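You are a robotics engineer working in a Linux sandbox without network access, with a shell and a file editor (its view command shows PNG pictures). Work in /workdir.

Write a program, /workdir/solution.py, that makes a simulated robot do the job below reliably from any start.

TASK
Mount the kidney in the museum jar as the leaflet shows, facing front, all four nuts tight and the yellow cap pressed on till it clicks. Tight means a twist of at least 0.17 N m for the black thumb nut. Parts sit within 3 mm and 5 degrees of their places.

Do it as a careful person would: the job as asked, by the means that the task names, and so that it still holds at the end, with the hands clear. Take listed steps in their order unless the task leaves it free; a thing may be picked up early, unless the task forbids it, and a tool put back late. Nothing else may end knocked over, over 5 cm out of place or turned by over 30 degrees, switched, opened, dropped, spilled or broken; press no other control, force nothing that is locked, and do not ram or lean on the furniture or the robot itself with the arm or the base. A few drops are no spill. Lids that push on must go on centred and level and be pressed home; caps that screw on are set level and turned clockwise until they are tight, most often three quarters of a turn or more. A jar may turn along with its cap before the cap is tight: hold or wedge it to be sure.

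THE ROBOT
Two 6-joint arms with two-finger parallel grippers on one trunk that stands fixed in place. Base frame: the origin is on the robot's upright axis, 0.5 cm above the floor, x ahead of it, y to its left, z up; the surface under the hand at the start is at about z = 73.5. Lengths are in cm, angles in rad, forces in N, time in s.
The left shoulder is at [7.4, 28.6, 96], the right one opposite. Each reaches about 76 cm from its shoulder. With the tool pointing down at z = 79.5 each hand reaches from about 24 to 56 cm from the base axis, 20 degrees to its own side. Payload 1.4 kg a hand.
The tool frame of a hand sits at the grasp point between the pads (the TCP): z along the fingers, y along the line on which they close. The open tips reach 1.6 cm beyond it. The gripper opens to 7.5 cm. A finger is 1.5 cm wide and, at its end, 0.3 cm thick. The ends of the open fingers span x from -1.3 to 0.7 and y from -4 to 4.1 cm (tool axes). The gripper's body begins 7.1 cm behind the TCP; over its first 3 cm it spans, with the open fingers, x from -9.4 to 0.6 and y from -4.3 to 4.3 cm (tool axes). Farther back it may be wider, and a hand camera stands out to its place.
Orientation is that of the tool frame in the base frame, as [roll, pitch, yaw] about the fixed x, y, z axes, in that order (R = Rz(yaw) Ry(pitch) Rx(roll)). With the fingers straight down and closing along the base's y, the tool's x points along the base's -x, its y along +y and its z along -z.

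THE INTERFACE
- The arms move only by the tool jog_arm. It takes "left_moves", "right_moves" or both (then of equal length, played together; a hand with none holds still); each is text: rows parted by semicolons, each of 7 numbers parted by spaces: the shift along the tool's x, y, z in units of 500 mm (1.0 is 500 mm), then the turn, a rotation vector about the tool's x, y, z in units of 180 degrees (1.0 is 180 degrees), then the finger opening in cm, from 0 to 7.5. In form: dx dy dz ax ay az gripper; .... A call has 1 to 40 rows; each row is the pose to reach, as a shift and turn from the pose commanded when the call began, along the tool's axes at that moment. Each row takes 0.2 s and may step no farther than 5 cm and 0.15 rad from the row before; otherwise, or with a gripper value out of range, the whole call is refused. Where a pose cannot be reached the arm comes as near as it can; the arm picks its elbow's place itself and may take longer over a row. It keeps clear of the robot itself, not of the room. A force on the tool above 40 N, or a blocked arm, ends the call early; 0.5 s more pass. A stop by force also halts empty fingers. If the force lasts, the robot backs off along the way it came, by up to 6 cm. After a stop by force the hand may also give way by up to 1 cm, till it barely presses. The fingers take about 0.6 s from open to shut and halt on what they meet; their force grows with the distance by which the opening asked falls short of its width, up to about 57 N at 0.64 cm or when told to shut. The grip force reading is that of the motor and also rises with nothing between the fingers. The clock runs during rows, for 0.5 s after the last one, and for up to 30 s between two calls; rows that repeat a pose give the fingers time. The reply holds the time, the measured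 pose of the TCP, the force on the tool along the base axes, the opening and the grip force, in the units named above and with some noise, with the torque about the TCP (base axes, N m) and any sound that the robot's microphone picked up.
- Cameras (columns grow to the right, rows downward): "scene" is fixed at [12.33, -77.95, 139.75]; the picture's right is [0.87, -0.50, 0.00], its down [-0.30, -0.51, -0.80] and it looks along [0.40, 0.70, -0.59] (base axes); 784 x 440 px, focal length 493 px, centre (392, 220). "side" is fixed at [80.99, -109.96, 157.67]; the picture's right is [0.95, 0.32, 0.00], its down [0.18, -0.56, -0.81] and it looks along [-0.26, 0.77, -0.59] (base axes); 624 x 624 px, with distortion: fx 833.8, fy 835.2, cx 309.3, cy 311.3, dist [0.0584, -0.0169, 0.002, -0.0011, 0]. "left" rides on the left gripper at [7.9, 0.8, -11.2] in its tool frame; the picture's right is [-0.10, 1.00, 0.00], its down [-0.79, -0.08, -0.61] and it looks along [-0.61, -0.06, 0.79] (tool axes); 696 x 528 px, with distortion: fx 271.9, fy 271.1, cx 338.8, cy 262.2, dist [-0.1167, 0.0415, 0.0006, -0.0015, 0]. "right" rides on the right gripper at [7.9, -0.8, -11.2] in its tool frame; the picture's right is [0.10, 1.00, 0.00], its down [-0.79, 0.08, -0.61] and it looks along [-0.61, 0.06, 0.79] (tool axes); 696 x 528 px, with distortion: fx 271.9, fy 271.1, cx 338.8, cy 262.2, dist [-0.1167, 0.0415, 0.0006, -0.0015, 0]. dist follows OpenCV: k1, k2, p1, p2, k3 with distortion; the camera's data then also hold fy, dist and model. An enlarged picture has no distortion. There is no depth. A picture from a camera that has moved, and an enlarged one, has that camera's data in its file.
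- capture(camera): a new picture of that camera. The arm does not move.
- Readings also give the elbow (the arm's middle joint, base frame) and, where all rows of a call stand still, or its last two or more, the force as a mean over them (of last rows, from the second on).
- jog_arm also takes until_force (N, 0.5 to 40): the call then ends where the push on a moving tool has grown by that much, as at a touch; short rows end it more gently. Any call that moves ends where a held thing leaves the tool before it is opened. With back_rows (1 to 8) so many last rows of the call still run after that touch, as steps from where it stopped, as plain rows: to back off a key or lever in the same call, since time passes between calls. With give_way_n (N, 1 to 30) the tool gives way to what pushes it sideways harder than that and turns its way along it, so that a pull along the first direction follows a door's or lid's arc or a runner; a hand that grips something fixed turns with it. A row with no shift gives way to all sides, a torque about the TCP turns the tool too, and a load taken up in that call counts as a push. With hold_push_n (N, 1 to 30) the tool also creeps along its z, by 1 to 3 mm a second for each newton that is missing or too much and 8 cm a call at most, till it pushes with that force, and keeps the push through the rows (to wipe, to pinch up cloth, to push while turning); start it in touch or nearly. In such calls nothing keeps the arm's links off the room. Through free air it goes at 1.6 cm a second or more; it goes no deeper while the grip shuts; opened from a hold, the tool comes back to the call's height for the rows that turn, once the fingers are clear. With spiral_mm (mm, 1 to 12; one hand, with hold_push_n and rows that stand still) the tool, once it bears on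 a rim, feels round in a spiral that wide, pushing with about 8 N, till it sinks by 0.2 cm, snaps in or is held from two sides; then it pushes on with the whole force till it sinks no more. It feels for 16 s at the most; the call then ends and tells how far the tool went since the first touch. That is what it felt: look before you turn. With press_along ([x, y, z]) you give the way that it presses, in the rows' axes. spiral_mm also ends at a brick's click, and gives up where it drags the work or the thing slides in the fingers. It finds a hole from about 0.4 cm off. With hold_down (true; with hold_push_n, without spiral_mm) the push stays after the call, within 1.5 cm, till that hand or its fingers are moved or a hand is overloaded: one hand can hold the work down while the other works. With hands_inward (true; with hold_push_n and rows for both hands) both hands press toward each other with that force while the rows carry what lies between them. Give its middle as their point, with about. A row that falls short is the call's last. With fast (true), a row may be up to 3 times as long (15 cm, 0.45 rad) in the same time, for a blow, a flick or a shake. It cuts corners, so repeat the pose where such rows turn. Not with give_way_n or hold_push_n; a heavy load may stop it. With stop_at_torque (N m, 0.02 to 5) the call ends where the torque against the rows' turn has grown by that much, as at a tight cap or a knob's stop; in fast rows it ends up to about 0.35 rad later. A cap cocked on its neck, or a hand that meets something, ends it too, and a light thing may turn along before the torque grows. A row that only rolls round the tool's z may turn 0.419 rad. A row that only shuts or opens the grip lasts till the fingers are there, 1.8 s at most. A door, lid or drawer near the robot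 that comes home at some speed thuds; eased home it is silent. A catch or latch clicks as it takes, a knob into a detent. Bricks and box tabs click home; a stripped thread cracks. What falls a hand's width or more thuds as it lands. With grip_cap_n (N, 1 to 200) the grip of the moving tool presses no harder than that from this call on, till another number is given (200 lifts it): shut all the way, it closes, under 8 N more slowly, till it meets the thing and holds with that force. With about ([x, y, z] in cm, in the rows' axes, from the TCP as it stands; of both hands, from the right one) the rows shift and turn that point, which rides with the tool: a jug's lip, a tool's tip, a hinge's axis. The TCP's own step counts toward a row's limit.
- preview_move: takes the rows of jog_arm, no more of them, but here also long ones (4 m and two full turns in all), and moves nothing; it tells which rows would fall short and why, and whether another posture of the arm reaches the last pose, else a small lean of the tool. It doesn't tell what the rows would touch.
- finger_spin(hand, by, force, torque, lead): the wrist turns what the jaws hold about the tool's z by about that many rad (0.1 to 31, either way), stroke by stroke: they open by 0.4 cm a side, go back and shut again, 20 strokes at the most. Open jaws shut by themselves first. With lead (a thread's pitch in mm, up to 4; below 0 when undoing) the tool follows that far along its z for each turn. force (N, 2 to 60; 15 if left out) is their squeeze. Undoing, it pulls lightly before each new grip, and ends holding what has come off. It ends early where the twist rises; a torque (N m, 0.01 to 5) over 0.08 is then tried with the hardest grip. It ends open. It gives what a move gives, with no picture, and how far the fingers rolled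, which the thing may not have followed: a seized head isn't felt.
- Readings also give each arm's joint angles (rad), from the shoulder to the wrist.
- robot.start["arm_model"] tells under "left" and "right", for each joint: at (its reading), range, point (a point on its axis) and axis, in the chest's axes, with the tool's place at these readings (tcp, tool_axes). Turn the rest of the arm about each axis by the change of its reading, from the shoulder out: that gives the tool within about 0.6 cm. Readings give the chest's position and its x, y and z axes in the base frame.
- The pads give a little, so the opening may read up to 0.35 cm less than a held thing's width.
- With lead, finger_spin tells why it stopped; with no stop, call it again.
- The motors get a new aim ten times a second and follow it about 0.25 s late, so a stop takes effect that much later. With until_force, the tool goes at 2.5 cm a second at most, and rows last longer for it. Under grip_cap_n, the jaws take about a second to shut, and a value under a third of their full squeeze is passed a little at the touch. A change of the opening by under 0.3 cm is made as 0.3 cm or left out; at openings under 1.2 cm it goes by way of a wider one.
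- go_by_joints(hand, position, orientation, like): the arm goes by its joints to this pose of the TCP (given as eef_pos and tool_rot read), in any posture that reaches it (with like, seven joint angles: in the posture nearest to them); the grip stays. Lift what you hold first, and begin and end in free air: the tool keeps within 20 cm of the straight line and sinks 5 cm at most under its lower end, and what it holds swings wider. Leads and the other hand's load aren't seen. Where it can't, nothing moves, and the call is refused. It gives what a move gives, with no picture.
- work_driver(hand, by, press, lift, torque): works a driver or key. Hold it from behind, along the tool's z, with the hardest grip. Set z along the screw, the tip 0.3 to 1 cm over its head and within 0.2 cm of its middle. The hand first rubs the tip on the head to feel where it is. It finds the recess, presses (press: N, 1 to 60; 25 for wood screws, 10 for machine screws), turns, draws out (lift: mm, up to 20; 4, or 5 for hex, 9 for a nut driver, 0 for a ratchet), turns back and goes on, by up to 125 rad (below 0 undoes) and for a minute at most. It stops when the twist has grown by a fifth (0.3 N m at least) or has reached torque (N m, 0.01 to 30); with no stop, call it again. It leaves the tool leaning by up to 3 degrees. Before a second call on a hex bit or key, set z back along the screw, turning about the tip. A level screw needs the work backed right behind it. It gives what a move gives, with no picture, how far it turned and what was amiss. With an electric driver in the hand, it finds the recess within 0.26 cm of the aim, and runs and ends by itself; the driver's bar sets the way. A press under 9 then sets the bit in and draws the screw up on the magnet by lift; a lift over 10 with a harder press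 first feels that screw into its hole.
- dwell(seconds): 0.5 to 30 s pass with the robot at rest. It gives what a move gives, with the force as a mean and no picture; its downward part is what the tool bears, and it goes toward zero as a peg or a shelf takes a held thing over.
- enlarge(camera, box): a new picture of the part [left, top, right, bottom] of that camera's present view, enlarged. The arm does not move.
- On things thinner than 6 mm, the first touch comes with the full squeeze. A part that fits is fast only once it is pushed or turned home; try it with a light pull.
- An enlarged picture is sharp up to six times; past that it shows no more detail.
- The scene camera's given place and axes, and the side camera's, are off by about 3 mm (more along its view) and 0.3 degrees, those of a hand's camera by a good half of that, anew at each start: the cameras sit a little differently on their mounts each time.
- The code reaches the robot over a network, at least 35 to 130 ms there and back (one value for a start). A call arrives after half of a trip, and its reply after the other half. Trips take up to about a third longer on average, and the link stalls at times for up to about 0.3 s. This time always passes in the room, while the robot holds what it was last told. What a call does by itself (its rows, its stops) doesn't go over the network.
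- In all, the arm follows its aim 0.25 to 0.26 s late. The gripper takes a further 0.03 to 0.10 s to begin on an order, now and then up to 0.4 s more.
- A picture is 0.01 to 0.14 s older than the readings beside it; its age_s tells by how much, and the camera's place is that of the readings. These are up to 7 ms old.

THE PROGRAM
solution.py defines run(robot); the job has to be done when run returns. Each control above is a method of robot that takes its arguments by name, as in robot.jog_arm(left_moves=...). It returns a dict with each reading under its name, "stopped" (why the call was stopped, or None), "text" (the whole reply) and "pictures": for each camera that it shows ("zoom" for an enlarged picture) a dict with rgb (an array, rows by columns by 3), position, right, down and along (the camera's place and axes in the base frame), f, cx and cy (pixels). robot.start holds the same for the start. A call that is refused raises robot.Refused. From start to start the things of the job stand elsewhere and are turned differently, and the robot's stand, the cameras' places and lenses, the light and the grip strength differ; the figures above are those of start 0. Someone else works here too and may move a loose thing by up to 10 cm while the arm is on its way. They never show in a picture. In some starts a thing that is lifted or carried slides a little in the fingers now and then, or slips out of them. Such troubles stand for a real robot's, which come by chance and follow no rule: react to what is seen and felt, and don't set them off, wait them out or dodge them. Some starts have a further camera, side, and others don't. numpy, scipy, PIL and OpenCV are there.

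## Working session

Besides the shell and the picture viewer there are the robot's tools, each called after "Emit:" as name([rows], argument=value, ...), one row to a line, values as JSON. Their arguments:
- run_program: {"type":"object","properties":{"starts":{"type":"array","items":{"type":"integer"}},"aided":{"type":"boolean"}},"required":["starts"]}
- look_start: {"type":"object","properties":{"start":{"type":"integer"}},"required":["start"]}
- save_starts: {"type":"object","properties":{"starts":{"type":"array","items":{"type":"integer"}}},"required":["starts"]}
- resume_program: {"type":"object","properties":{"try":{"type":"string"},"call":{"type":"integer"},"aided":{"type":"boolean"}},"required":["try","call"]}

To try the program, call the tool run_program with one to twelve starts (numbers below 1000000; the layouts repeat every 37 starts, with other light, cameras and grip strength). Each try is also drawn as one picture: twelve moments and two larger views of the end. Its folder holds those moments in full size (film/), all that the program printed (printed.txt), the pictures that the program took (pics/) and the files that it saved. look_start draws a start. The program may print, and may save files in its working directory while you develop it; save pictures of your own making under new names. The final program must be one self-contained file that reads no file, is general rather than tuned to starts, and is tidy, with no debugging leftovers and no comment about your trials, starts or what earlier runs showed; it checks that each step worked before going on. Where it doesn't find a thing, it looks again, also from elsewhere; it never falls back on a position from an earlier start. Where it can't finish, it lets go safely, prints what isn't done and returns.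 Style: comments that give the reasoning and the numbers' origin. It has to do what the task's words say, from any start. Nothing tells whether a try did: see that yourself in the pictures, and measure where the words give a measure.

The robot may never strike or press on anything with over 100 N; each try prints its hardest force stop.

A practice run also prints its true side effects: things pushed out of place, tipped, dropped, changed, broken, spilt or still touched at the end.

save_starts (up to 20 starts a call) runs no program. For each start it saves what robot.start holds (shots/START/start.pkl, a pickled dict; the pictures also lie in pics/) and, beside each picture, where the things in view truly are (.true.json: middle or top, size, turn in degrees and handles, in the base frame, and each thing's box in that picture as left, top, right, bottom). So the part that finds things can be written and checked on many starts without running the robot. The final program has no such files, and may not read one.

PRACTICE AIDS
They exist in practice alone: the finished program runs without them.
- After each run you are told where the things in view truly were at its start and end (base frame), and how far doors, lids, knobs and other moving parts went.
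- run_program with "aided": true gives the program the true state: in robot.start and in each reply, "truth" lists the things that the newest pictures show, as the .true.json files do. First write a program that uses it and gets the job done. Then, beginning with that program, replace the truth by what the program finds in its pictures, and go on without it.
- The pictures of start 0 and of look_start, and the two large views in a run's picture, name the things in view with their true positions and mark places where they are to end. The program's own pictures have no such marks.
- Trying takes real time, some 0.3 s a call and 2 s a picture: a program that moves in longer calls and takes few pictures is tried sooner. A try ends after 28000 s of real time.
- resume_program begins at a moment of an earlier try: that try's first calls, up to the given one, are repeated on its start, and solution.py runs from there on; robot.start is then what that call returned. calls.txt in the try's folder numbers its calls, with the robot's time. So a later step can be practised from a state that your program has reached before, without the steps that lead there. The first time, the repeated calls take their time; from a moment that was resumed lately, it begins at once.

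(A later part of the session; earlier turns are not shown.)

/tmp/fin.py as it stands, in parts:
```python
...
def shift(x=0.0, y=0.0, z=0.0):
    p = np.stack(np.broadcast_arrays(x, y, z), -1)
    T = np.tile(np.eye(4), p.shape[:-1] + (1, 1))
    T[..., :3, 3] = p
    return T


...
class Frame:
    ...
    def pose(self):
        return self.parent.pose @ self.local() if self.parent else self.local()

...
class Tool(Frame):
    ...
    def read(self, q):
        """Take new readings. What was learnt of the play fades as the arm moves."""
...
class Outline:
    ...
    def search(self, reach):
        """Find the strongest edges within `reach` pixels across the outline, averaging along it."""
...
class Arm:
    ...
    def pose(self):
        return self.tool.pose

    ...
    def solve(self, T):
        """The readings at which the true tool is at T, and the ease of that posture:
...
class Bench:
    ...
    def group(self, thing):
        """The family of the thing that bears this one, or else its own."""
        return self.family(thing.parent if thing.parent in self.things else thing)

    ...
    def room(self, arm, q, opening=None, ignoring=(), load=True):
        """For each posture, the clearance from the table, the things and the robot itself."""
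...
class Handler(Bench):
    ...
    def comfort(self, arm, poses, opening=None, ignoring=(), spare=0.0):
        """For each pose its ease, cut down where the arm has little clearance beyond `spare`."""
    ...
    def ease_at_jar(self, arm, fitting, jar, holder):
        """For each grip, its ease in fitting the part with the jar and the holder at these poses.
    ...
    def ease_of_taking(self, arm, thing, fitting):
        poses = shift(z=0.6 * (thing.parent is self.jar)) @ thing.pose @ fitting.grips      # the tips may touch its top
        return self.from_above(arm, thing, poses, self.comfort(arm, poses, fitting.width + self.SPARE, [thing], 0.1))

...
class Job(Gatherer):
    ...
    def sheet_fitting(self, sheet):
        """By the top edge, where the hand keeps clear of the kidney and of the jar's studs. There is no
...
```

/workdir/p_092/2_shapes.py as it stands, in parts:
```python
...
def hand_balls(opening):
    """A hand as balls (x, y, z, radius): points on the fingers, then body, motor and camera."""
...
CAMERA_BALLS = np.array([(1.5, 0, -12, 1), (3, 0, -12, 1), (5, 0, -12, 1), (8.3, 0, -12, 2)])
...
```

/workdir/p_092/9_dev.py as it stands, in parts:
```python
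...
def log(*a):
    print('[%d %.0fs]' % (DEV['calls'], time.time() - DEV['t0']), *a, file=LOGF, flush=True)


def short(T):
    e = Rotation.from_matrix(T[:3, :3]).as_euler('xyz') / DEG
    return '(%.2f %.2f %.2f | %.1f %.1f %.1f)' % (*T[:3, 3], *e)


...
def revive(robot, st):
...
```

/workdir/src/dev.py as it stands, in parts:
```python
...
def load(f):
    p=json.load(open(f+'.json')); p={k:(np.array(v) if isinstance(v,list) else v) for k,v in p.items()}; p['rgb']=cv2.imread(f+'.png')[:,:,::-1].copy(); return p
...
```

```bash
cd /workdir && ./L 095.198 'STEP 2' 'slide ' 190 | head -60; cat p/7_slide.py
```

```text
[40 165s] ===== STEP 2 the blue plate in the rear groove clock 41.2 MB 229
[40 168s] plan jar -5.602166813386923 2.227329425730486 (array([ 0., 0., -20.]), 'left', '(-6.70 -0.75 14.41 | 180.0 46.0 -90.0)')
[45 176s] o010 1.9s l:0.80 jar (46.42 0.73 0.00 | 0.0 0.0 -128.4) d0.31
[48 180s] o011 2.0s l:0.77 jar (46.41 0.72 0.00 | 0.0 -0.0 -128.3) d0.01
[52 185s] o012 1.5s l:0.78 jar (46.42 0.71 0.00 | 0.0 0.0 -128.4) d0.00
[57 190s] o013 1.3s l:0.75 jar (46.43 0.73 0.00 | 0.0 -0.0 -128.3) d0.02
[68 205s] o014 3.1s s:0.82 r:0.83 l:0.76 jar (46.76 0.99 0.00 | 0.0 -0.0 -141.3) d1.39
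[76 214s] o015 1.3s l:0.78 r:0.78 s:0.82 jar (46.98 0.83 0.00 | 0.0 -0.0 -145.6) d0.04
[76 214s] plan jar 2.2123536787831655 2.227329425730486 False
[76 223s] plan holder -16.457263325441758 1.8589837551635664 (array([ -5.7 , -0.04, -32.14]), 'left', '(-5.49 -4.11 3.22 | -180.0 49.0 -115.0)')
[83 233s] o016 0.7s l:0.83/-/0.76 holder (68.52 10.95 0.00 | 0.0 -0.0 -108.1) d0.06; blue p (0.00 3.63 0.78 | 0.2 0.0 0.1) d0.00; kidney (-0.01 -2.42 0.78 | 1.5 -0.0 0.0) d0.01
[86 237s] o017 1.1s l:0.84/-/0.75 holder (68.50 10.96 0.00 | 0.0 -0.0 -108.1) d0.02; blue p (0.00 3.63 0.78 | 0.2 0.0 0.1) d0.00; kidney (-0.01 -2.42 0.78 | 1.5 -0.0 0.1) d0.00
[89 241s] o018 1.2s l:0.83/-/0.73 holder (68.49 10.96 0.00 | 0.0 -0.0 -108.0) d0.01; blue p (0.00 3.63 0.78 | 0.2 0.0 0.1) d0.00; kidney (-0.01 -2.42 0.78 | 1.5 -0.0 0.1) d0.00
[92 244s] o019 0.9s l:0.79/-/0.78 holder (68.48 10.96 0.00 | 0.0 -0.0 -108.0) d0.01; blue p (0.00 3.63 0.78 | 0.2 0.0 0.1) d0.00; kidney (-0.01 -2.42 0.78 | 1.5 -0.0 0.1) d0.00
[110 267s] o020 2.9s s:0.87/0.85/0.67 r:0.79/0.72/0.81 l:0.76/-/0.76 holder (62.74 10.92 0.00 | 0.0 0.0 -143.9) d0.21; blue p (0.00 3.62 0.78 | 0.1 0.0 0.2) d0.02; kidney (-0.01 -2.41 0.78 |
[117 277s] o021 2.7s l:0.82/-/0.65 r:0.79/0.77/0.75 s:0.87/0.86/0.73 holder (62.81 11.01 0.00 | 0.0 0.0 -144.0) d0.11; blue p (-0.00 3.61 0.78 | 0.0 0.0 0.2) d0.01; kidney (-0.01 -2.41 0.78 
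[117 277s] plan holder 1.719771343538666 1.8589837551635664 False
[117 277s] grip left -18.19346259146579 (-4.84 0.00 11.59 | 180.0 30.0 180.0)
[117 277s] TROUBLE neither hand can bring the blue plate to the jar
[125 286s] o022 0.8s l:0.97 r:0.96 s:0.94 gasket (57.55 29.28 1.40 | 0.0 0.0 -100.7) d0.03
[129 291s] o023 2.3s l:0.92/0.84/0.77 r:0.81/0.76/0.76 s:0.87/0.86/0.72 holder (62.78 11.02 0.00 | 0.0 0.0 -144.0) d0.06; blue p (-0.01 3.61 0.78 | 0.0 0.0 0.1) d0.00; kidney (-0.01 -2.40 0.
[133 295s] o024 0.6s l:0.76 r:0.73 s:0.80 jar (47.62 0.86 0.00 | 0.0 0.0 -145.9) d0.02
[137 299s] o025 0.5s l:0.85 r:0.98 s:0.84 lid (31.42 -29.66 0.00 | 0.0 -0.0 -111.7) d0.05
[137 310s] plan holder 1.713188677975416 1.8583775125790452 False
[137 310s] grip left -18.19000479382393 (-4.84 0.00 11.59 | 180.0 30.0 180.0)
[137 310s] TROUBLE neither hand can bring the blue plate to the jar
[144 320s] o026 2.0s l:0.97 r:0.96 s:0.94 gasket (57.40 29.28 1.40 | 0.0 0.0 -100.7) d0.03
[148 327s] o027 3.1s l:0.92/0.82/0.76 r:0.79/0.75/0.76 s:0.86/0.86/0.72 holder (62.68 11.01 0.00 | 0.0 0.0 -144.0) d0.02; blue p (-0.01 3.61 0.78 | 0.0 0.0 0.1) d0.00; kidney (-0.01 -2.40 0.
[152 333s] o028 2.8s l:0.76 r:0.70 s:0.80 jar (47.44 0.89 0.00 | 0.0 -0.0 -145.8) d0.12
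[156 337s] o029 1.0s l:0.87 r:0.98 s:0.82 lid (31.24 -29.64 0.00 | 0.0 0.0 -111.7) d0.06
[156 347s] plan holder 1.6965145455054613 1.8580335198268012 False
[156 347s] grip left -18.1894371017398 (-4.84 0.00 11.59 | 180.0 30.0 180.0)
[156 347s] TROUBLE neither hand can bring the blue plate to the jar
[163 355s] o030 0.4s l:0.98 r:0.96 s:0.94 gasket (57.19 29.31 1.40 | 0.0 0.0 -100.6) d0.02
[167 359s] o031 0.9s l:0.92/0.84/0.76 r:0.81/0.76/0.76 s:0.86/0.87/0.73 holder (62.49 11.02 -0.00 | 0.0 0.0 -143.9) d0.01; blue p (-0.01 3.61 0.78 | 0.0 0.0 0.1) d0.00; kidney (-0.01 -2.40 0
[171 364s] o032 1.0s l:0.76 r:0.72 s:0.80 jar (47.33 0.87 0.00 | 0.0 -0.0 -145.8) d0.03
[175 368s] o033 1.6s l:0.85 r:0.98 s:0.84 lid (31.19 -29.62 0.00 | 0.0 0.0 -111.7) d0.02
[175 391s] plan holder 1.6919010747810814 1.854477053100527 False
[175 391s] grip left -18.189853949846665 (-4.84 0.00 11.59 | 180.0 30.0 180.0)
[175 391s] TROUBLE neither hand can bring the blue plate to the jar
[182 401s] o034 1.1s l:0.97 r:0.96 s:0.94 gasket (57.12 29.32 1.40 | 0.0 0.0 -100.6) d0.03
[186 405s] o035 1.0s l:0.92/0.83/0.77 r:0.79/0.75/0.75 s:0.87/0.86/0.72 holder (62.45 11.05 -0.00 | 0.0 0.0 -143.9) d0.01; blue p (-0.01 3.61 0.78 | 0.0 0.0 0.1) d0.00; kidney (-0.01 -2.40 0
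[190 409s] o036 1.1s l:0.75 r:0.73 s:0.80 jar (47.29 0.90 0.00 | -0.0 -0.0 -145.8) d0.03
[194 413s] o037 0.5s l:0.86 r:0.98 s:0.83 lid (31.17 -29.60 0.00 | 0.0 0.0 -111.7) d0.02
[194 429s] plan holder 1.6898606857867782 1.8528850621556436 False
[194 429s] grip left -18.188190985801768 (-4.84 0.00 11.59 | 180.0 30.0 180.0)
[194 429s] TROUBLE neither hand can bring the blue plate to the jar
# ---------------------------------------------------------------------------
# Sliding things on the table. The wrists bend too little to take the sheets
# from any side, so the holder, and at times the jar, is turned toward the arm
# first, and afterwards put back.
# ---------------------------------------------------------------------------

def slid(T, steps):
    """A pose on the table after steps of x, y and yaw."""
    x, y, yaw = np.moveaxis(steps, -1, 0)
    return shift(x, y) @ T @ turn("z", yaw)


def slide_between(A, B):
    return np.concatenate([(B - A)[..., :2, 3], wrap(yaw_of(B) - yaw_of(A))[..., None]], -1)


ARC = np.array([1, 1, 7])      # weighs such a step: a turn counts as its arc at the edge of the holder or jar


@dataclass
class Hold:
    grips: np.ndarray      # tool poses on the thing, at several leans
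    width: float           # of the thing between the fingers
    approach: np.ndarray   # the shift from which they come
    drawback: float        # what it costs in merit, being less firm than others


class Slider(Handler):
    def __init__(self, robot):
        super().__init__(robot)
        self.homes = {}        # where the things that get slid have to end
        self.sliding = None    # the one that is being slid just now

    def holds(self, thing):
        """The ways to hold a thing for sliding it."""
        if thing is self.jar:      # across the flange
            places = [(6.7, 0, 13.75, 0, 3.0, 0)]
        else:                      # across a front block, or aslant across one or two, to clear the kidney
            places = [(5, -3.4, 2.6, 0, 2.76, 0), (5, -2.41, 2.6, 49, 4.2, 0), (5.16, -3.4, 2.6, 25, 3.25, 0.8)]
        for x, y, z, slant, width, drawback in places:
            for side in -1, 1:
                way = shift(side * x, y, z) @ turn("z", (90 + side * slant) * DEG)
                approach = shift(z=2) if thing is self.jar else way @ shift(-2, 0, 1.2) @ inv(way)
                yield Hold(way @ leaning(0, np.arange(22, 62, 3) * DEG), width, approach, drawback)

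    def space(self, thing, poses):
        """For each of some poses of a thing, its clearance from the other things."""
        points = apply(poses, thing.shape.points)
        return np.min([box_distance(apply(inv(t.pose), points), t.shape.boxes).min(-1)
                       for t in self.things if t.known and thing not in t.chain()], 0)

    def lay_anew(self, fitting):
        """Where no grip does both to take a flat part and to fit it, lay the part near by, where one does."""
        thing, options = fitting.things[0], []
        if thing.parent is not self.table or self.best_grip(fitting)[0] > 0.3:
            return
        now, steps = thing.value, grid(np.arange(-20, 21, 2), np.arange(-24, 25, 3), np.arange(-60, 61, 20) * DEG)
        goals = slid(shift(z=-now[2, 3]) @ thing.pose, steps[norm(steps * ARC).argsort()])
        goals = goals[(self.space(thing, goals) > 2) & self.on_top(goals[:, :2, 3])]
        for arm in self.arms:
            ease = self.ease_of_taking(arm, thing, fitting)
            grip = fitting.grips[ease.argmax()]
            for goal in goals[(arm.solve(goals @ grip)[1] > 2 * self.EASY) & (ease.max() > 0.1)][:100]:
                thing.value = inv(self.table.pose) @ goal
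                if self.ease_of_taking(arm, thing, replace(fitting, grips=grip[None])) > 0.8 * min(ease.max(), 1):
                    options.append((min(self.best_grip(fitting)[0], 2.5) + min(ease.max(), 1), arm, grip, thing.value))
            thing.value = now
        if options:
            _, arm, grip, T = max(options, key=lambda option: option[0])
            log('lay anew', arm.side, short(now), short(T), len(options))
            self.take_up(arm, thing, grip, fitting)
            self.landings = [(self.table, T)]
            self.set_down(arm)
            self.confirm([thing], self.eyes(arm))

    def plan_slide(self, thing, goals, merits, least):
        """The step to the best of some goals that a hand can slide a thing to with at least so much ease,
        with that arm and its hold."""
        steps, family, options = slide_between(thing.pose, goals), self.family(thing), []
        for hold in self.holds(thing):
            for arm in self.arms:
                at_first = np.min([self.comfort(arm, thing.pose @ T @ hold.grips, hold.width + 0.7, [thing])
                                   for T in (np.eye(4), hold.approach)], 0)
                usable = hold.grips[(at_first > 0.4) & (arm.solve(thing.pose @ hold.grips)[1] > least)]
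                at_last = arm.solve(goals[:, None] @ usable)[1]
                options += [(merits[i] + 0.1 * min(ease.max(), at_first.max(), 3) - hold.drawback, steps[i], arm, hold,
                             usable[ease > least]) for i, ease in enumerate(at_last) if (ease > least).any()]
        for _, step, arm, hold, usable in sorted(options, key=lambda option: -option[0]):
            path, opening = slid(thing.pose, np.linspace(step, 0, 5)), hold.width + 0.7
            space = self.space(thing, path)
            if space.min() < min(space[-1] - 0.01, 1.0):
                continue
            ease = self.comfort(arm, thing.pose @ usable, opening, [thing])
            for T in path[0] @ hold.approach, *path:
                left = ease > 0.4
                ease[left] = np.minimum(ease[left], self.comfort(arm, T @ usable[left], opening, family, 0.5))
            if ease.max() > 0.4:
                return step, arm, usable[ease.argmax()], hold.width, hold.approach
        return None

    def drag(self, arm, thing, width, step):
        """Shut the fingers on a thing and move it by a step. The soft arm has to be told ahead of where it is."""
        start, on_tool = thing.pose, inv(arm.pose) @ thing.pose
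        length, told, riding = norm(step * ARC), 0, on_tool

        def gone(T):
            return (slide_between(start, T) * ARC) @ unit(step * ARC)

        if thing is self.jar:      # the inner finger may meet the top of a groove's rib, 0.6 cm before the flange
            self.pinch(arm, thing, width, 50, more=0.75)
        else:
            self.pinch(arm, thing, width, 20)
        for second_go in False, True:
            if second_go:          # the grip yields by up to 10 degrees: see by how much, and make up for it
                thing.may_slide(0.7)
                self.look(self.eyes(arm)[::-1], self.family(thing))
                riding = inv(arm.pose) @ thing.pose
            # A lead of 2.5 cm is more than twice what the jar takes: then the thing is up against something.
            while gone(thing.pose) < length - 0.2 and told < gone(arm.pose @ on_tool) + 2.5:
                stride = np.clip(length - gone(thing.pose), 0.25, 0.6)
                T = slid(start, step * (told + stride) / length) @ inv(on_tool)
                if arm.solve(T)[1] < 0.05:
                    break
                told += stride
                arm.kick(T)
                thing.value = slid(thing.value, slide_between(thing.pose, arm.pose @ riding))
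                log('slide %.1f %.1f of %.1f' % (told, gone(thing.pose), length), short(inv(start) @ arm.pose @ on_tool), arm.width, arm.torque)

    def slide(self, thing, step, arm, grip, width, approach):
        """Go to a thing, slide it by a step, let go and see where it has got to."""
        way_in = arm.solve(arm.line(thing.pose @ grip, thing.pose @ approach @ grip))[0]
        arm.fingers(max(width + 1.5, width + 0.7, key=lambda opening: self.room(arm, way_in, opening).min()))
        self.travel(arm, thing.pose @ approach @ grip, slid(thing.pose, np.linspace(0, step, 3)) @ grip)
        arm.settle(thing.pose @ approach @ grip, within=0.2)
        self.confirm([thing], [arm.camera])
        for share in 1, 0.5, 0:
            T = shift(*approach[:3, 3] * share) @ grip
            arm.glide(thing.pose @ T, 0.5)
            self.look([arm.camera], self.family(thing))
            arm.settle(thing.pose @ T, within=0.12, tries=4)
        self.sliding = thing
        self.drag(arm, thing, width, step)
        arm.back_off(arm.pose)
        arm.fingers(max(width, arm.width) + 0.6)
        arm.back_off(thing.pose @ approach @ inv(thing.pose) @ arm.pose)
        thing.may_slide(0.5)
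        self.confirm([thing], self.eyes(arm))
        self.sliding = None

    def slide_to_best(self, thing, goals, merit):
        """Slide a thing till none of the goals has much more merit than where it stands."""
        merits = np.concatenate([merit(goals[i:i + 60]) for i in range(0, len(goals), 60)])      # lots spare memory
        for _ in range(4):
            better = merits > merit(thing.pose) + 0.7
            choice = thing, goals[better], merits[better]
            plan = better.any() and (self.plan_slide(*choice, 1.5) or self.plan_slide(*choice, 0.5))
            log('plan', thing.name, merit(thing.pose), merits.max(), plan and (plan[0] * [1, 1, 57.3], plan[1].side, short(plan[2])))
            if not plan:
                break
            self.slide(thing, *plan)

    def round_home(self, thing, distance, angle):
        """Poses within these limits of where a thing stood. The jar is only turned: held by
        its top, it would tip sooner than slide."""
        x, y, _ = slide_between(self.homes[thing], thing.pose)
        places = ([x], [y]) if thing is self.jar else [np.linspace(-distance, distance, 9)] * 2
        steps = grid(*places, np.arange(-angle, angle + 1, 4) * DEG)
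        return slid(self.homes[thing], steps[(norm(steps[:, :2]) <= distance) | (thing is self.jar)])

    def bring_in_reach(self, thing, ease_at, distance, angle):
        """Move a thing, as little as will do and within these limits, to where the work on it is easy."""
        def merit(poses):
            ease, step = ease_at(poses), slide_between(self.homes[thing], poses)
            too_far = (abs(step[..., 2]) / DEG - angle).clip(0, None)
            return 2.5 * np.tanh(ease.clip(0, None) / 1.2) + ease.clip(None, 0) - 0.1 * norm(step * ARC) - 0.3 * too_far
        self.slide_to_best(thing, self.round_home(thing, distance, angle), merit)

    def far(self, thing, poses):
        """Things may end 5 cm and 30 degrees from where they stood: the share of that which poses take up."""
        step = slide_between(self.homes[thing], poses)
        return np.maximum(norm(step[..., :2]) / 5, abs(step[..., 2]) / (30 * DEG))

    def put_back(self, thing):
        if self.far(thing, thing.pose) > 0.6:
            self.slide_to_best(thing, self.round_home(thing, 4, 24), lambda poses: -2 * self.far(thing, poses))
        if self.far(thing, thing.pose) > 0.92:
            raise Trouble(f"I can't get the {thing.name} back to its place")
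```

```bash
cd /workdir && cat > /tmp/k4.py <<'E'
import os, sys; os.chdir('/tmp')
import glob
exec(''.join(open(f).read() for f in sorted(glob.glob('/workdir/p/[1-9]*.py'))))
class R: start=None
b = revive(R(), pickle.load(open('/workdir/runs/095_start198/s025.pkl','rb'))[0])
for sh in b.plate, b.mount:
  F=b.sheet_fitting(sh); arm=b.left
  aj=b.ease_at_jar(arm,F,b.jar.pose,b.holder.pose)
  et=b.ease_of_taking(arm,sh,F)
  poses=sh.pose@F.grips
  s0=arm.solve(poses)[1]; s1=arm.solve(shift(z=3.5)@poses)[1]; c=b.comfort(arm,poses,F.width+b.SPARE,[sh],0.1)
  for i in np.flatnonzero((aj>-0.5)&(np.minimum(s0,s1)>-0.5)):
    q=arm.solve(poses[i])[0]
    rooms={t.name:round(float(b.room(arm,q,2.25,[x for x in b.things if x is not t]+[b.table,b.right],load=False)),2) for t in (b.mount,b.plate,b.jar,b.holder) if t is not sh}
    print(short(F.grips[i]), np.round([aj[i],et[i],s0[i],s1[i],c[i]],2),rooms)
E
python /tmp/k4.py; for n in 13 50 87 124 161; do for d in runs/0[6-9]*_start$n; do echo $d $(grep -E "plan (jar|holder)|^\S+ \S+ grip" $d/log.txt | head -7 | sed 's/  */ /g' | cut -d']' -f2- | sed -E 's/([0-9]\.[0-9][0-9])[0-9]+/\1/g' | cut -c1-70); done; done 2>/dev/null
```

```text
(-3.41 -0.00 11.21 | 180.0 60.0 -0.0) [ 0.04 -2.11  0.3  -0.43 -2.11] {'kidney mount': 3.28, 'jar': -0.43, 'holder': 6.0}
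(-3.39 -0.00 11.16 | 180.0 63.0 -0.0) [ 0.55 -1.9   1.01  0.34 -1.9 ] {'kidney mount': 3.09, 'jar': -0.37, 'holder': 6.0}
(-3.37 -0.00 11.11 | 180.0 66.0 -0.0) [ 1.06 -1.53  1.72  1.11 -1.53] {'kidney mount': 2.92, 'jar': -0.28, 'holder': 5.41}
(-3.35 -0.00 11.06 | 180.0 69.0 -0.0) [ 1.61 -1.01  2.43  1.88 -1.01] {'kidney mount': 2.76, 'jar': -0.15, 'holder': 4.7}
(-3.33 -0.00 11.01 | 180.0 72.0 -0.0) [ 2.19 -0.32  3.12  2.65 -0.32] {'kidney mount': 2.46, 'jar': 0.02, 'holder': 4.01}
(-3.32 -0.00 10.96 | 180.0 75.0 -0.0) [ 2.49 -0.45  3.79  3.41 -0.45] {'kidney mount': 2.18, 'jar': -0.01, 'holder': 3.31}
(-2.39 -0.00 11.16 | 180.0 63.0 -0.0) [ 0.41 -4.99  1.31  0.62 -4.99] {'kidney mount': 3.09, 'jar': -1.15, 'holder': 6.0}
(-2.37 -0.00 11.11 | 180.0 66.0 -0.0) [ 0.88 -4.76  2.01  1.38 -4.76] {'kidney mount': 2.93, 'jar': -1.09, 'holder': 6.0}
(-2.35 -0.00 11.06 | 180.0 69.0 -0.0) [ 1.36 -4.38  2.71  2.15 -4.38] {'kidney mount': 2.76, 'jar': -0.99, 'holder': 5.41}
(-2.33 -0.00 11.01 | 180.0 72.0 -0.0) [ 1.87 -3.83  3.4   2.92 -3.83] {'kidney mount': 2.46, 'jar': -0.86, 'holder': 4.75}
(-0.59 -0.00 11.16 | 180.0 63.0 -0.0) [-0.47 -5.34  1.78  1.08 -5.34] {'kidney mount': 3.1, 'jar': -1.23, 'holder': 6.0}
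(-0.57 -0.00 11.11 | 180.0 66.0 -0.0) [ 0.4  -5.35  2.47  1.82 -5.35] {'kidney mount': 2.93, 'jar': -1.24, 'holder': 6.0}
(-0.55 -0.00 11.06 | 180.0 69.0 -0.0) [ 0.85 -5.37  3.16  2.58 -5.37] {'kidney mount': 2.79, 'jar': -1.24, 'holder': 6.0}
(-3.46 -0.00 11.30 | 180.0 54.0 -0.0) [ 0.47 -5.24  5.14  4.23 -5.24] {'blue plate': 3.82, 'jar': -1.21, 'holder': 6.0}
(-3.43 -0.00 11.25 | 180.0 57.0 -0.0) [ 0.97 -3.58  5.89  5.03 -3.58] {'blue plate': 3.62, 'jar': -0.79, 'holder': 6.0}
(-3.41 -0.00 11.21 | 180.0 60.0 -0.0) [ 1.48 -3.51  6.63  5.82 -3.51] {'blue plate': 3.4, 'jar': -0.78, 'holder': 6.0}
(-3.39 -0.00 11.16 | 180.0 63.0 -0.0) [ 2.   -3.27  6.41  6.41 -3.27] {'blue plate': 3.2, 'jar': -0.72, 'holder': 6.0}
(-3.37 -0.00 11.11 | 180.0 66.0 -0.0) [ 2.53 -2.86  6.    6.   -2.86] {'blue plate': 3.02, 'jar': -0.61, 'holder': 5.39}
(-3.35 -0.00 11.06 | 180.0 69.0 -0.0) [ 3.09 -2.28  5.61  5.6  -2.28] {'blue plate': 2.86, 'jar': -0.47, 'holder': 4.69}
(-3.33 -0.00 11.01 | 180.0 72.0 -0.0) [ 3.02 -1.54  5.23  5.23 -1.54] {'blue plate': 2.59, 'jar': -0.28, 'holder': 3.99}
(-3.32 -0.00 10.96 | 180.0 75.0 -0.0) [ 2.5  -0.63  4.89  4.89 -0.63] {'blue plate': 2.3, 'jar': -0.06, 'holder': 3.3}
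(-2.46 -0.00 11.30 | 180.0 54.0 -0.0) [ 0.35 -7.48  5.53  4.61 -7.48] {'blue plate': 3.82, 'jar': -1.77, 'holder': 6.0}
(-2.43 -0.00 11.25 | 180.0 57.0 -0.0) [ 0.91 -7.58  6.27  5.4  -7.58] {'blue plate': 3.62, 'jar': -1.79, 'holder': 6.0}
(-2.41 -0.00 11.21 | 180.0 60.0 -0.0) [ 1.38 -7.5   6.73  6.18 -7.5 ] {'blue plate': 3.4, 'jar': -1.78, 'holder': 6.0}
(-2.39 -0.00 11.16 | 180.0 63.0 -0.0) [ 1.85 -7.26  6.29  6.29 -7.26] {'blue plate': 3.2, 'jar': -1.72, 'holder': 6.0}
(-2.37 -0.00 11.11 | 180.0 66.0 -0.0) [ 2.34 -6.85  5.87  5.87 -6.85] {'blue plate': 3.02, 'jar': -1.61, 'holder': 6.0}
(-2.35 -0.00 11.06 | 180.0 69.0 -0.0) [ 2.84 -6.28  5.47  5.47 -6.28] {'blue plate': 2.86, 'jar': -1.47, 'holder': 5.39}
(-2.33 -0.00 11.01 | 180.0 72.0 -0.0) [ 2.96 -5.53  5.09  5.09 -5.53] {'blue plate': 2.59, 'jar': -1.28, 'holder': 4.74}
(-0.63 -0.00 11.25 | 180.0 57.0 -0.0) [  0.35 -13.28   6.89   6.   -13.28] {'blue plate': 3.62, 'jar': -3.22, 'holder': 6.0}
(-0.61 -0.00 11.21 | 180.0 60.0 -0.0) [  0.86 -13.38   6.53   6.53 -13.38] {'blue plate': 3.41, 'jar': -3.24, 'holder': 6.0}
(2.41 -0.00 11.16 | 180.0 63.0 -0.0) [ -0.48 -13.87   5.73   5.73 -13.87] {'blue plate': 3.74, 'jar': -3.37, 'holder': 6.0}
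(2.43 -0.00 11.11 | 180.0 66.0 -0.0) [ -0.3  -13.95   5.27   5.27 -13.95] {'blue plate': 3.7, 'jar': -3.39, 'holder': 6.0}
(2.45 -0.00 11.06 | 180.0 69.0 -0.0) [ -0.2  -14.02   4.82   4.82 -14.02] {'blue plate': 3.66, 'jar': -3.41, 'holder': 6.0}
(2.47 -0.00 11.01 | 180.0 72.0 -0.0) [ -0.21 -14.09   4.39   4.39 -14.09] {'blue plate': 3.64, 'jar': -3.42, 'holder': 5.6}
(2.48 -0.00 10.96 | 180.0 75.0 -0.0) [ -0.36 -14.15   3.99   3.99 -14.15] {'blue plate': 3.64, 'jar': -3.44, 'holder': 4.83}
runs/069_start13 grip left 3.19 (0.61 0.00 11.21 | 180.0 60.0 180.0) grip left 2.97 (0.69 0.00 11.34 | 180.0 51.0 180.0)
runs/073_start13 grip left 3.19 (0.61 0.00 11.21 | 180.0 60.0 180.0)
runs/0[6-9]*_start50
runs/0[6-9]*_start87
runs/062_start124 grip left 3.19 (0.61 0.00 11.21 | 180.0 60.0 180.0) grip left 3.58 (0.66 0.00 11.30 | 180.0 54.0 180.0) grip left 2.28 (-0.77 4.05 1.04 | 180.0 47.5 180.0) grip right 3.07 (-0.00 -0.57 2.72 | -180.0 32.0 -90.0) grip left 3.25 (-0.05 -0.51 1.86 | -180.0 28.0 -96.0) grip right 3.06 (0.37 0.12 1.92 | 180.0 20.0 18.0) grip right 3.03 (-0.06 0.57 1.82 | -180.0 32.0 96.0)
runs/081_start161 grip left 3.05 (0.63 0.00 11.25 | 180.0 57.0 180.0) grip left 3.24 (0.69 0.00 11.34 | 180.0 51.0 180.0) grip left 2.98 (-0.47 -4.05 1.29 | 180.0 25.0 180.0) grip right 3.03 (0.21 -0.47 2.76 | 180.0 28.0 -66.0) grip left 3.44 (-0.05 -0.51 1.86 | -180.0 28.0 -96.0) grip right 3.06 (0.37 0.12 1.92 | 180.0 20.0 18.0) grip right 3.03 (-0.06 0.57 1.82 | -180.0 32.0 96.0)
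runs/085_start161 grip left 2.98 (-0.47 -4.05 1.29 | 180.0 25.0 180.0) grip left -1.61 (-0.31 -4.05 1.35 | 180.0 15.0 180.0) grip left -1.60 (-0.31 -4.05 1.35 | 180.0 15.0 180.0) grip left -1.60 (-0.31 -4.05 1.35 | 180.0 15.0 180.0) grip left -1.60 (-0.31 -4.05 1.35 | 180.0 15.0 180.0)
runs/087_start161
runs/090_start161 grip left 1.82 (-0.43 -4.05 1.60 | 180.0 22.5 180.0)
```

```bash
cd /workdir && sed -n '/^FINGER/,$p' p/2_shapes.py; sed -n '/def solve/,/def play/p' p/4_arms.py; grep -A3 "turn_jar\|def jar_shape" p/2_shapes.py | head; python - <<'E'
import os; os.chdir('/tmp')
import glob
exec(''.join(open(f).read() for f in sorted(glob.glob('/workdir/p/[1-8]*.py'))))
h=hand_balls(2.25); print(h.shape,(h[:,3]>0).sum(), CAMERA_BALLS.shape)
E
grep -h "truly, at the start" -m1 runs/081_start161/*.txt 2>/dev/null | cut -c1-200; grep -E "^\S+ \S+ o00[1-4]" runs/081_start161/log.txt runs/095_start198/log.txt | sed 's/  */ /g' | cut -c1-150
```

```text
FINGER = np.array([(1.6, -0.55, 0.45, 0.22), (0, -1.75, 0.65, 0.48), (-1, -2.45, 0.67, 0.65), (-3, -3.9, 0.75, 1.33),
                   (-4.4, -5.3, 0.85, 1.85), (-5.7, -9.3, 1.0, 2.4), (-9, -9.4, 1.0, 2.4)])


def finger_outline(opening):
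    """The fingertips as the hand's own camera sees them: the mean over many mountings of the camera."""
    s = Shape()
    path = np.array([(-2.39, 0, -0.94), (-1.74, 0, 0.08), (-0.49, 0, 1.44), (0.47, 0.02, 1.47), (0.61, 0.23, 1.45),
                     (0.64, 0.46, 0.03), (0.66, 0.69, -1.34), (0.72, 1.31, -3.01)]) + [-0.04, opening / 2, -0.02]
    for side in -1, 1:
        for a, b in zip(path * [1, side, 1], path[1:] * [1, side, 1]):
            to_eye = unit([7.9, 0, -11.2] - a)
            out = 0.1 * side * unit(np.cross(to_eye, b - a))
            s.add([(a, b, out + to_eye, out - to_eye)], "dark", 1, 0)
    return s


@lru_cache
def hand_shape(opening):
    """What of a hand hides things, with 1 mm to spare."""
    s = Shape()
    for side in -1, 1:
        for part in FINGER[:3], FINGER[2:5], FINGER[4:]:
            s.convex(np.vstack([grid((a - 0.1, b + 0.1), side * (opening / 2 + np.array([-0.1, t + 0.1])), [z + 0.1])
                                for z, a, b, t in part]))
    s.convex(grid((-9.4, 0.8), both(4.6), (-6.3, -10.1)))
    s.convex(grid((-8, -1.2), both(3.3), (-10, -24)))
    s.convex(grid((-1.2, 7), both(1.2), (-11.8, -13)))
    s.convex(grid((6.9, 10.1), both(2), (-10.7, -13.9)))
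    return s


@lru_cache
def hand_balls(opening):
    """A hand as balls (x, y, z, radius): points on the fingers, then body, motor and camera."""
    balls = []
    for z in 1.6, 1.0, 0.4, -0.3, -1, -1.8, -2.6, -3.5, -4.4, -5.1, -5.7, -7.3, -9:
        a, b, thickness = (np.interp(-z, -FINGER[:, 0], FINGER[:, i]) for i in (1, 2, 3))
        y = opening / 2 + np.array([0, thickness])
        balls.append(grid(np.linspace(a, b, min(int(b - a) + 2, 6)), np.r_[y, -y], [z], [0]))
    return np.vstack(balls + [grid((-7.8, -4.4, -1), (-2.7, 0, 2.7), [-8.6], [1.8]),
                              grid((-8.8, -6, -2.8, 0), both(3.7), [-7.7], [0.8]),
                              grid([-4.4], [0], (-11.5, -15), [3.4]), CAMERA_BALLS])


# The camera and its bracket on the tool, the wrist on the fourth joint and the forearm on the third, as balls.
CAMERA_BALLS = np.array([(1.5, 0, -12, 1), (3, 0, -12, 1), (5, 0, -12, 1), (8.3, 0, -12, 2)])
WRIST_BALLS = np.array([(0, 0, 0, 4.2), (3.7, 0, 1.5, 4), (7.4, 0, 0, 3.5), (7.4, 0, 3, 4), (7.4, 0, 6.5, 4)])
FOREARM_BALLS = np.array([(0, 0, 0, 5.5)] + [(x, 0, 6, 4) for x in (4, 8, 12, 16, 20)])

# Where the robot won't let these balls go, as mapped with preview_move: its stand and its mast, and the upper arm.
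BODY = np.array([[(-20, 18), (-45, 45), (0, 92)], [(-5, 5), (-5, 5), (0, 160)]], float)
UPPER_ARM = np.array([[(-4, 4), (-4, 4), (-4, 30)]], float)


def arm_shape(q):
    """What of an arm hides things, seen from its shoulder: upper arm, forearm and wrist."""
    s, frames = Shape(), links(q)
    s.convex(apply(frames[1], grid(both(4.5), both(4.5), (-4, 31))))
    s.convex(apply(frames[2], grid((-2, 27), both(4), (0, 10))))
    s.convex(apply(frames[3], grid((-3.5, 11), both(4), (-3.5, 10))))
    return s


    def solve(self, T):
        """The readings at which the true tool is at T, and the ease of that posture:
        the cm of reach or the tenths of a rad to a joint's limit, whichever is less."""
        true, reach = inverse(inv(self.shoulder.pose) @ T)
        q = true - self.tool.error(true)
        q = true - self.tool.error(q)
        reach = np.minimum(reach, inverse(forward(q))[1])
        limits = np.minimum(np.minimum(q, true) - LOWEST, HIGHEST - np.maximum(q, true)).min(-1)
        return q, np.minimum(10 * limits, reach)

    def balls(self, q, opening=None, load=True):
        """The arm at these postures as balls: their middles and their radii."""
        frames = [self.shoulder.pose @ F for F in links(q + self.tool.error(q))]
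        hand = hand_balls(round(self.width if opening is None else opening, 1))
        if self.held and load:
            hand = np.vstack([hand, np.pad(apply(self.held.value, self.held.shape.points), ((0, 0), (0, 1)))])
        parts = [(frames[6], hand), (frames[3], WRIST_BALLS), (frames[2], FOREARM_BALLS)]
        return np.concatenate([apply(F, b[:, :3]) for F, b in parts], -2), np.concatenate([b[:, 3] for _, b in parts])

    def play(self, postures, openings=None, **options):
def jar_shape():
    s = Shape()
    s.box(both(9), both(6.5), (0, 1.52))
    s.box(both(5.8), both(3.4), (1.52, FLANGE_TOP))
(287, 4) 23 (4, 4)
runs/081_start161/log.txt:[12 20s] o001 1.8s l:0.96 r:0.97 s:0.95 gasket (38.98 27.92 1.40 | 0.0 0.0 -55.8) d1.94
runs/081_start161/log.txt:[16 33s] o002 4.0s l:0.86/0.97/0.77 r:0.76/0.89/0.68 s:0.92/0.98/0.66 holder (60.29 23.02 -0.00 | 0.0 -0.0 -63.3) d0.34; blu
runs/081_start161/log.txt:[20 51s] o003 3.7s l:0.79 r:0.80 s:0.85 jar (51.85 0.34 0.00 | 0.0 -0.0 -83.7) d1.03
runs/081_start161/log.txt:[24 82s] o004 3.0s l:0.79 r:0.85 s:0.87 lid (62.18 -32.25 0.00 | 0.0 -0.0 -66.8) d0.12
runs/095_start198/log.txt:[12 20s] o001 1.6s l:0.97 r:0.94 s:0.97 gasket (56.91 29.17 1.40 | -0.0 -0.0 -100.6) d0.97
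runs/095_start198/log.txt:[16 37s] o002 3.3s l:0.88/0.60/0.75 r:0.83/0.88/0.64 s:0.85/0.97/0.70 holder (68.64 10.77 0.00 | 0.0 -0.0 -108.1) d0.61; blu
runs/095_start198/log.txt:[20 56s] o003 2.8s l:0.84 r:0.82 s:0.84 jar (46.66 0.70 0.00 | 0.0 -0.0 -128.5) d0.57
runs/095_start198/log.txt:[24 82s] o004 1.9s l:0.80 r:0.98 s:0.82 lid (31.11 -29.69 0.00 | 0.0 0.0 -111.7) d0.04
```

```bash
cd /workdir && python - <<'E'
import glob,re,collections
D={}
for f in sorted(glob.glob('runs/0[4-9]*_start*/log.txt')):
    n=int(re.search(r'start(\d+)',f).group(1)); t=open(f).read()
    if '===== STEP 1' not in t and 'STEP 0' not in t: continue
    o=[]
    for k in 'jar','holder':
        m=re.search(k+r' \(\s*(\S+)\s+(\S+)\s+\S+ \|\s+\S+\s+\S+\s+(\S+)\)',t)
        if m: o.append('%d,%d,%d'%tuple(round(float(x)) for x in m.groups()))
    D[n]=' '.join(o)
G=collections.defaultdict(list)
for n in sorted(D): G[n%37].append('%d:%s'%(n,D[n]))
for k in sorted(G): print(k,' | '.join(G[k]))
E
```

```text
0 0:50,-7,-96 70,11,-117 | 74:50,-7,-96 70,11,-118 | 111:51,-7,-96 70,11,-117 | 148:50,-7,-96 70,11,-118 | 185:51,-7,-96 70,11,-117
1 1:54,-7,-79 58,16,-67 | 38:54,-7,-79 57,17,-66 | 75:53,-7,-79 57,18,-66 | 112:52,2,-79 56,27,-66 | 149:54,-8,-79 57,17,-66 | 186:54,-8,-79 57,17,-66
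2 2:54,0,-89 61,24,-83 | 76:54,0,-90 61,24,-83 | 113:49,-6,-90 56,19,-83 | 187:49,-5,-90 56,19,-83
3 3:50,5,-82 66,22,-94 | 77:50,5,-82 65,22,-94 | 114:50,5,-82 65,22,-94 | 188:50,5,-82 65,22,-94
4 4:52,9,-75 61,33,-89 | 78:51,9,-75 60,33,-89 | 115:51,9,-75 60,33,-89 | 189:51,9,-75 61,33,-89
5 5:57,3,-59 49,26,-52 | 42:17,-15,-45 49,26,-52 | 79:57,3,-60 50,26,-52 | 116:57,3,-60 50,26,-53 | 153:58,2,-150 50,26,-52 | 190:57,3,-60 50,26,-52
6 6:56,9,-90 67,27,-88 | 80:56,9,-90 67,28,-88 | 117:56,9,-90 67,27,-88 | 154:56,9,-90 68,28,-88 | 191:56,9,-90 68,27,-88
7 7:50,1,-92 63,21,-81 | 81:50,2,-92 63,21,-81 | 118:50,1,-92 63,21,-81 | 155:55,-4,-92 68,16,-81 | 192:49,1,-92 63,21,-81
8 8:59,-4,-88 75,17,-123 | 45:59,-4,-88 76,17,-123 | 82:59,-4,-88 75,17,-123 | 119:59,-4,-88 75,17,-123 | 156:59,-3,-88 | 193:59,-4,-88 75,17,-122
9 9:60,2,-88 63,27,-106 | 46:60,2,-88 63,27,-106 | 83:60,2,-88 63,27,-106 | 120:60,2,-88 62,27,-106 | 157:60,3,-88 62,27,-106 | 194:60,2,-88 63,27,-106
10 10:52,1,-92 67,20,-73 | 47:52,1,-92 67,20,-73 | 84:52,1,-93 67,20,-73 | 121:53,1,-93 | 158:52,1,-92 67,20,-73 | 195:52,1,-92 67,20,-73
11 11:48,-8,-95 53,17,-93 | 85:49,-7,-95 54,17,-93 | 122:48,-8,-96 53,17,-93 | 159:55,12,-95 60,36,-92 | 196:49,-7,-96 54,17,-93
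12 12:20,0,-180 64,10,-82 | 49:51,-7,-103 63,10,-83 | 86:51,-7,-102 64,10,-82 | 123:51,-7,-102 64,10,-82 | 160:51,-7,-103 64,10,-83 | 197:51,-7,-102 64,10,-82
13 13:51,0,-84 60,23,-63 | 87:51,0,-83 59,23,-63 | 124:52,0,-83 60,23,-63 | 161:52,0,-84 60,23,-63 | 198:47,1,-128 69,11,-108
14 14:57,-1,-102 66,17,-103 | 51:57,-1,-102 67,17,-103 | 88:56,-1,-102 66,16,-103 | 125:56,-2,-102 66,16,-103 | 162:56,-1,-102 66,17,-103 | 199:57,-2,-102 66,16,-103
15 15:58,-4,-103 72,18,-74 | 89:58,-4,-103 72,18,-75 | 126:58,-4,-103 72,18,-74 | 163:58,-4,-103 72,17,-75 | 200:58,-4,-103 72,18,-75
16 16:51,2,-93 63,26,-75 | 90:50,-9,-93 63,15,-76 | 127:51,-8,-92 63,16,-75 | 164:51,-8,-92 63,16,-75
17 17:51,2,-85 63,24,-105 | 91:52,2,-86 64,24,-105 | 128:52,2,-86 64,24,-105 | 165:51,2,-85 64,24,-105
18 18:52,-8,-103 64,10,-75 | 92:52,-8,-103 64,10,-74 | 129:52,-8,-103 64,11,-75 | 166:52,-8,-103 64,10,-75
19 19:50,5,-96 59,24,-120 | 93:49,5,-96 | 130:50,5,-96 60,24,-120 | 167:51,6,-140 43,28,-75
20 20:53,0,-93 67,18,-102 | 94:53,0,-93 67,18,-102 | 131:48,0,-93 62,18,-102 | 168:54,10,-93 68,28,-102
21 21:54,-3,-85 57,18,-110 | 95:54,-3,-86 57,18,-110 | 132:54,-3,-85 57,18,-110 | 169:54,-3,-86 57,18,-110
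22 22:56,-4,-92 64,20,-77 | 96:56,-4,-92 64,20,-77 | 133:56,-4,-92 64,20,-77 | 170:56,-4,-92 64,20,-77
23 23:53,-11,-96 67,11,-79 | 60:53,-11,-97 67,12,-79 | 97:54,-11,-96 67,12,-79 | 134:53,-11,-96 67,11,-79 | 171:53,-11,-96 67,12,-79
24 61:58,-7,-92 67,14,-106 | 98:58,-7,-93 67,13,-106 | 135:58,-7,-93 67,13,-106 | 172:57,-7,-92 67,13,-106
25 25:49,13,-81 56,38,-69 | 99:49,13,-81 56,38,-69 | 136:49,13,-81 56,37,-69 | 173:49,13,-81 56,37,-69
26 26:51,19,-82 50,45,-88 | 100:51,19,-83 50,45,-88 | 137:51,19,-82 50,45,-88 | 174:51,19,-82 50,44,-87
27 27:60,6,-93 68,32,-78 | 64:60,6,-93 68,32,-78 | 101:60,6,-93 68,31,-78 | 138:60,6,-93 68,31,-78 | 175:60,6,-94 68,31,-78
28 28:53,-1,-98 70,18,-111 | 65:53,-2,-98 70,18,-111 | 102:53,-2,-98 70,18,-111 | 139:53,-2,-98 69,18,-111 | 176:53,-1,-98 69,18,-111
29 29:50,-4,-95 57,16,-126 | 103:50,-4,-95 57,16,-126 | 140:50,-4,-95 57,16,-126 | 177:50,-4,-95 57,15,-126
30 30:52,-7,-97 63,13,-104 | 67:52,-7,-97 63,13,-104 | 104:52,-7,-97 62,13,-104 | 141:52,-7,-97 63,13,-104 | 178:52,-7,-97 62,13,-104
31 31:56,-8,-102 63,16,-91 | 105:56,-8,-102 64,16,-91 | 142:56,-8,-102 64,16,-91 | 179:56,-8,-102 63,16,-91
32 32:51,3,-85 57,27,-124 | 106:50,3,-86 56,27,-125 | 143:50,3,-85 56,26,-124 | 180:51,3,-85 56,27,-124
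33 70:50,-17,-100 58,2,-115 | 107:50,-17,-100 58,2,-115 | 144:50,-17,-100 59,2,-115 | 181:50,-17,-100 58,3,-115
34 108:52,6,-94 60,31,-122 | 145:52,6,-94 60,31,-122 | 182:53,6,-94 60,31,-122
35 72:57,10,-87 67,35,-64 | 109:57,10,-87 67,35,-65 | 146:56,10,-88 66,35,-65 | 183:57,10,-87 67,35,-65
36 73:54,3,-95 67,22,-112 | 110:54,3,-95 67,22,-112 | 147:53,3,-95 67,22,-112 | 184:54,3,-95 67,22,-111
```

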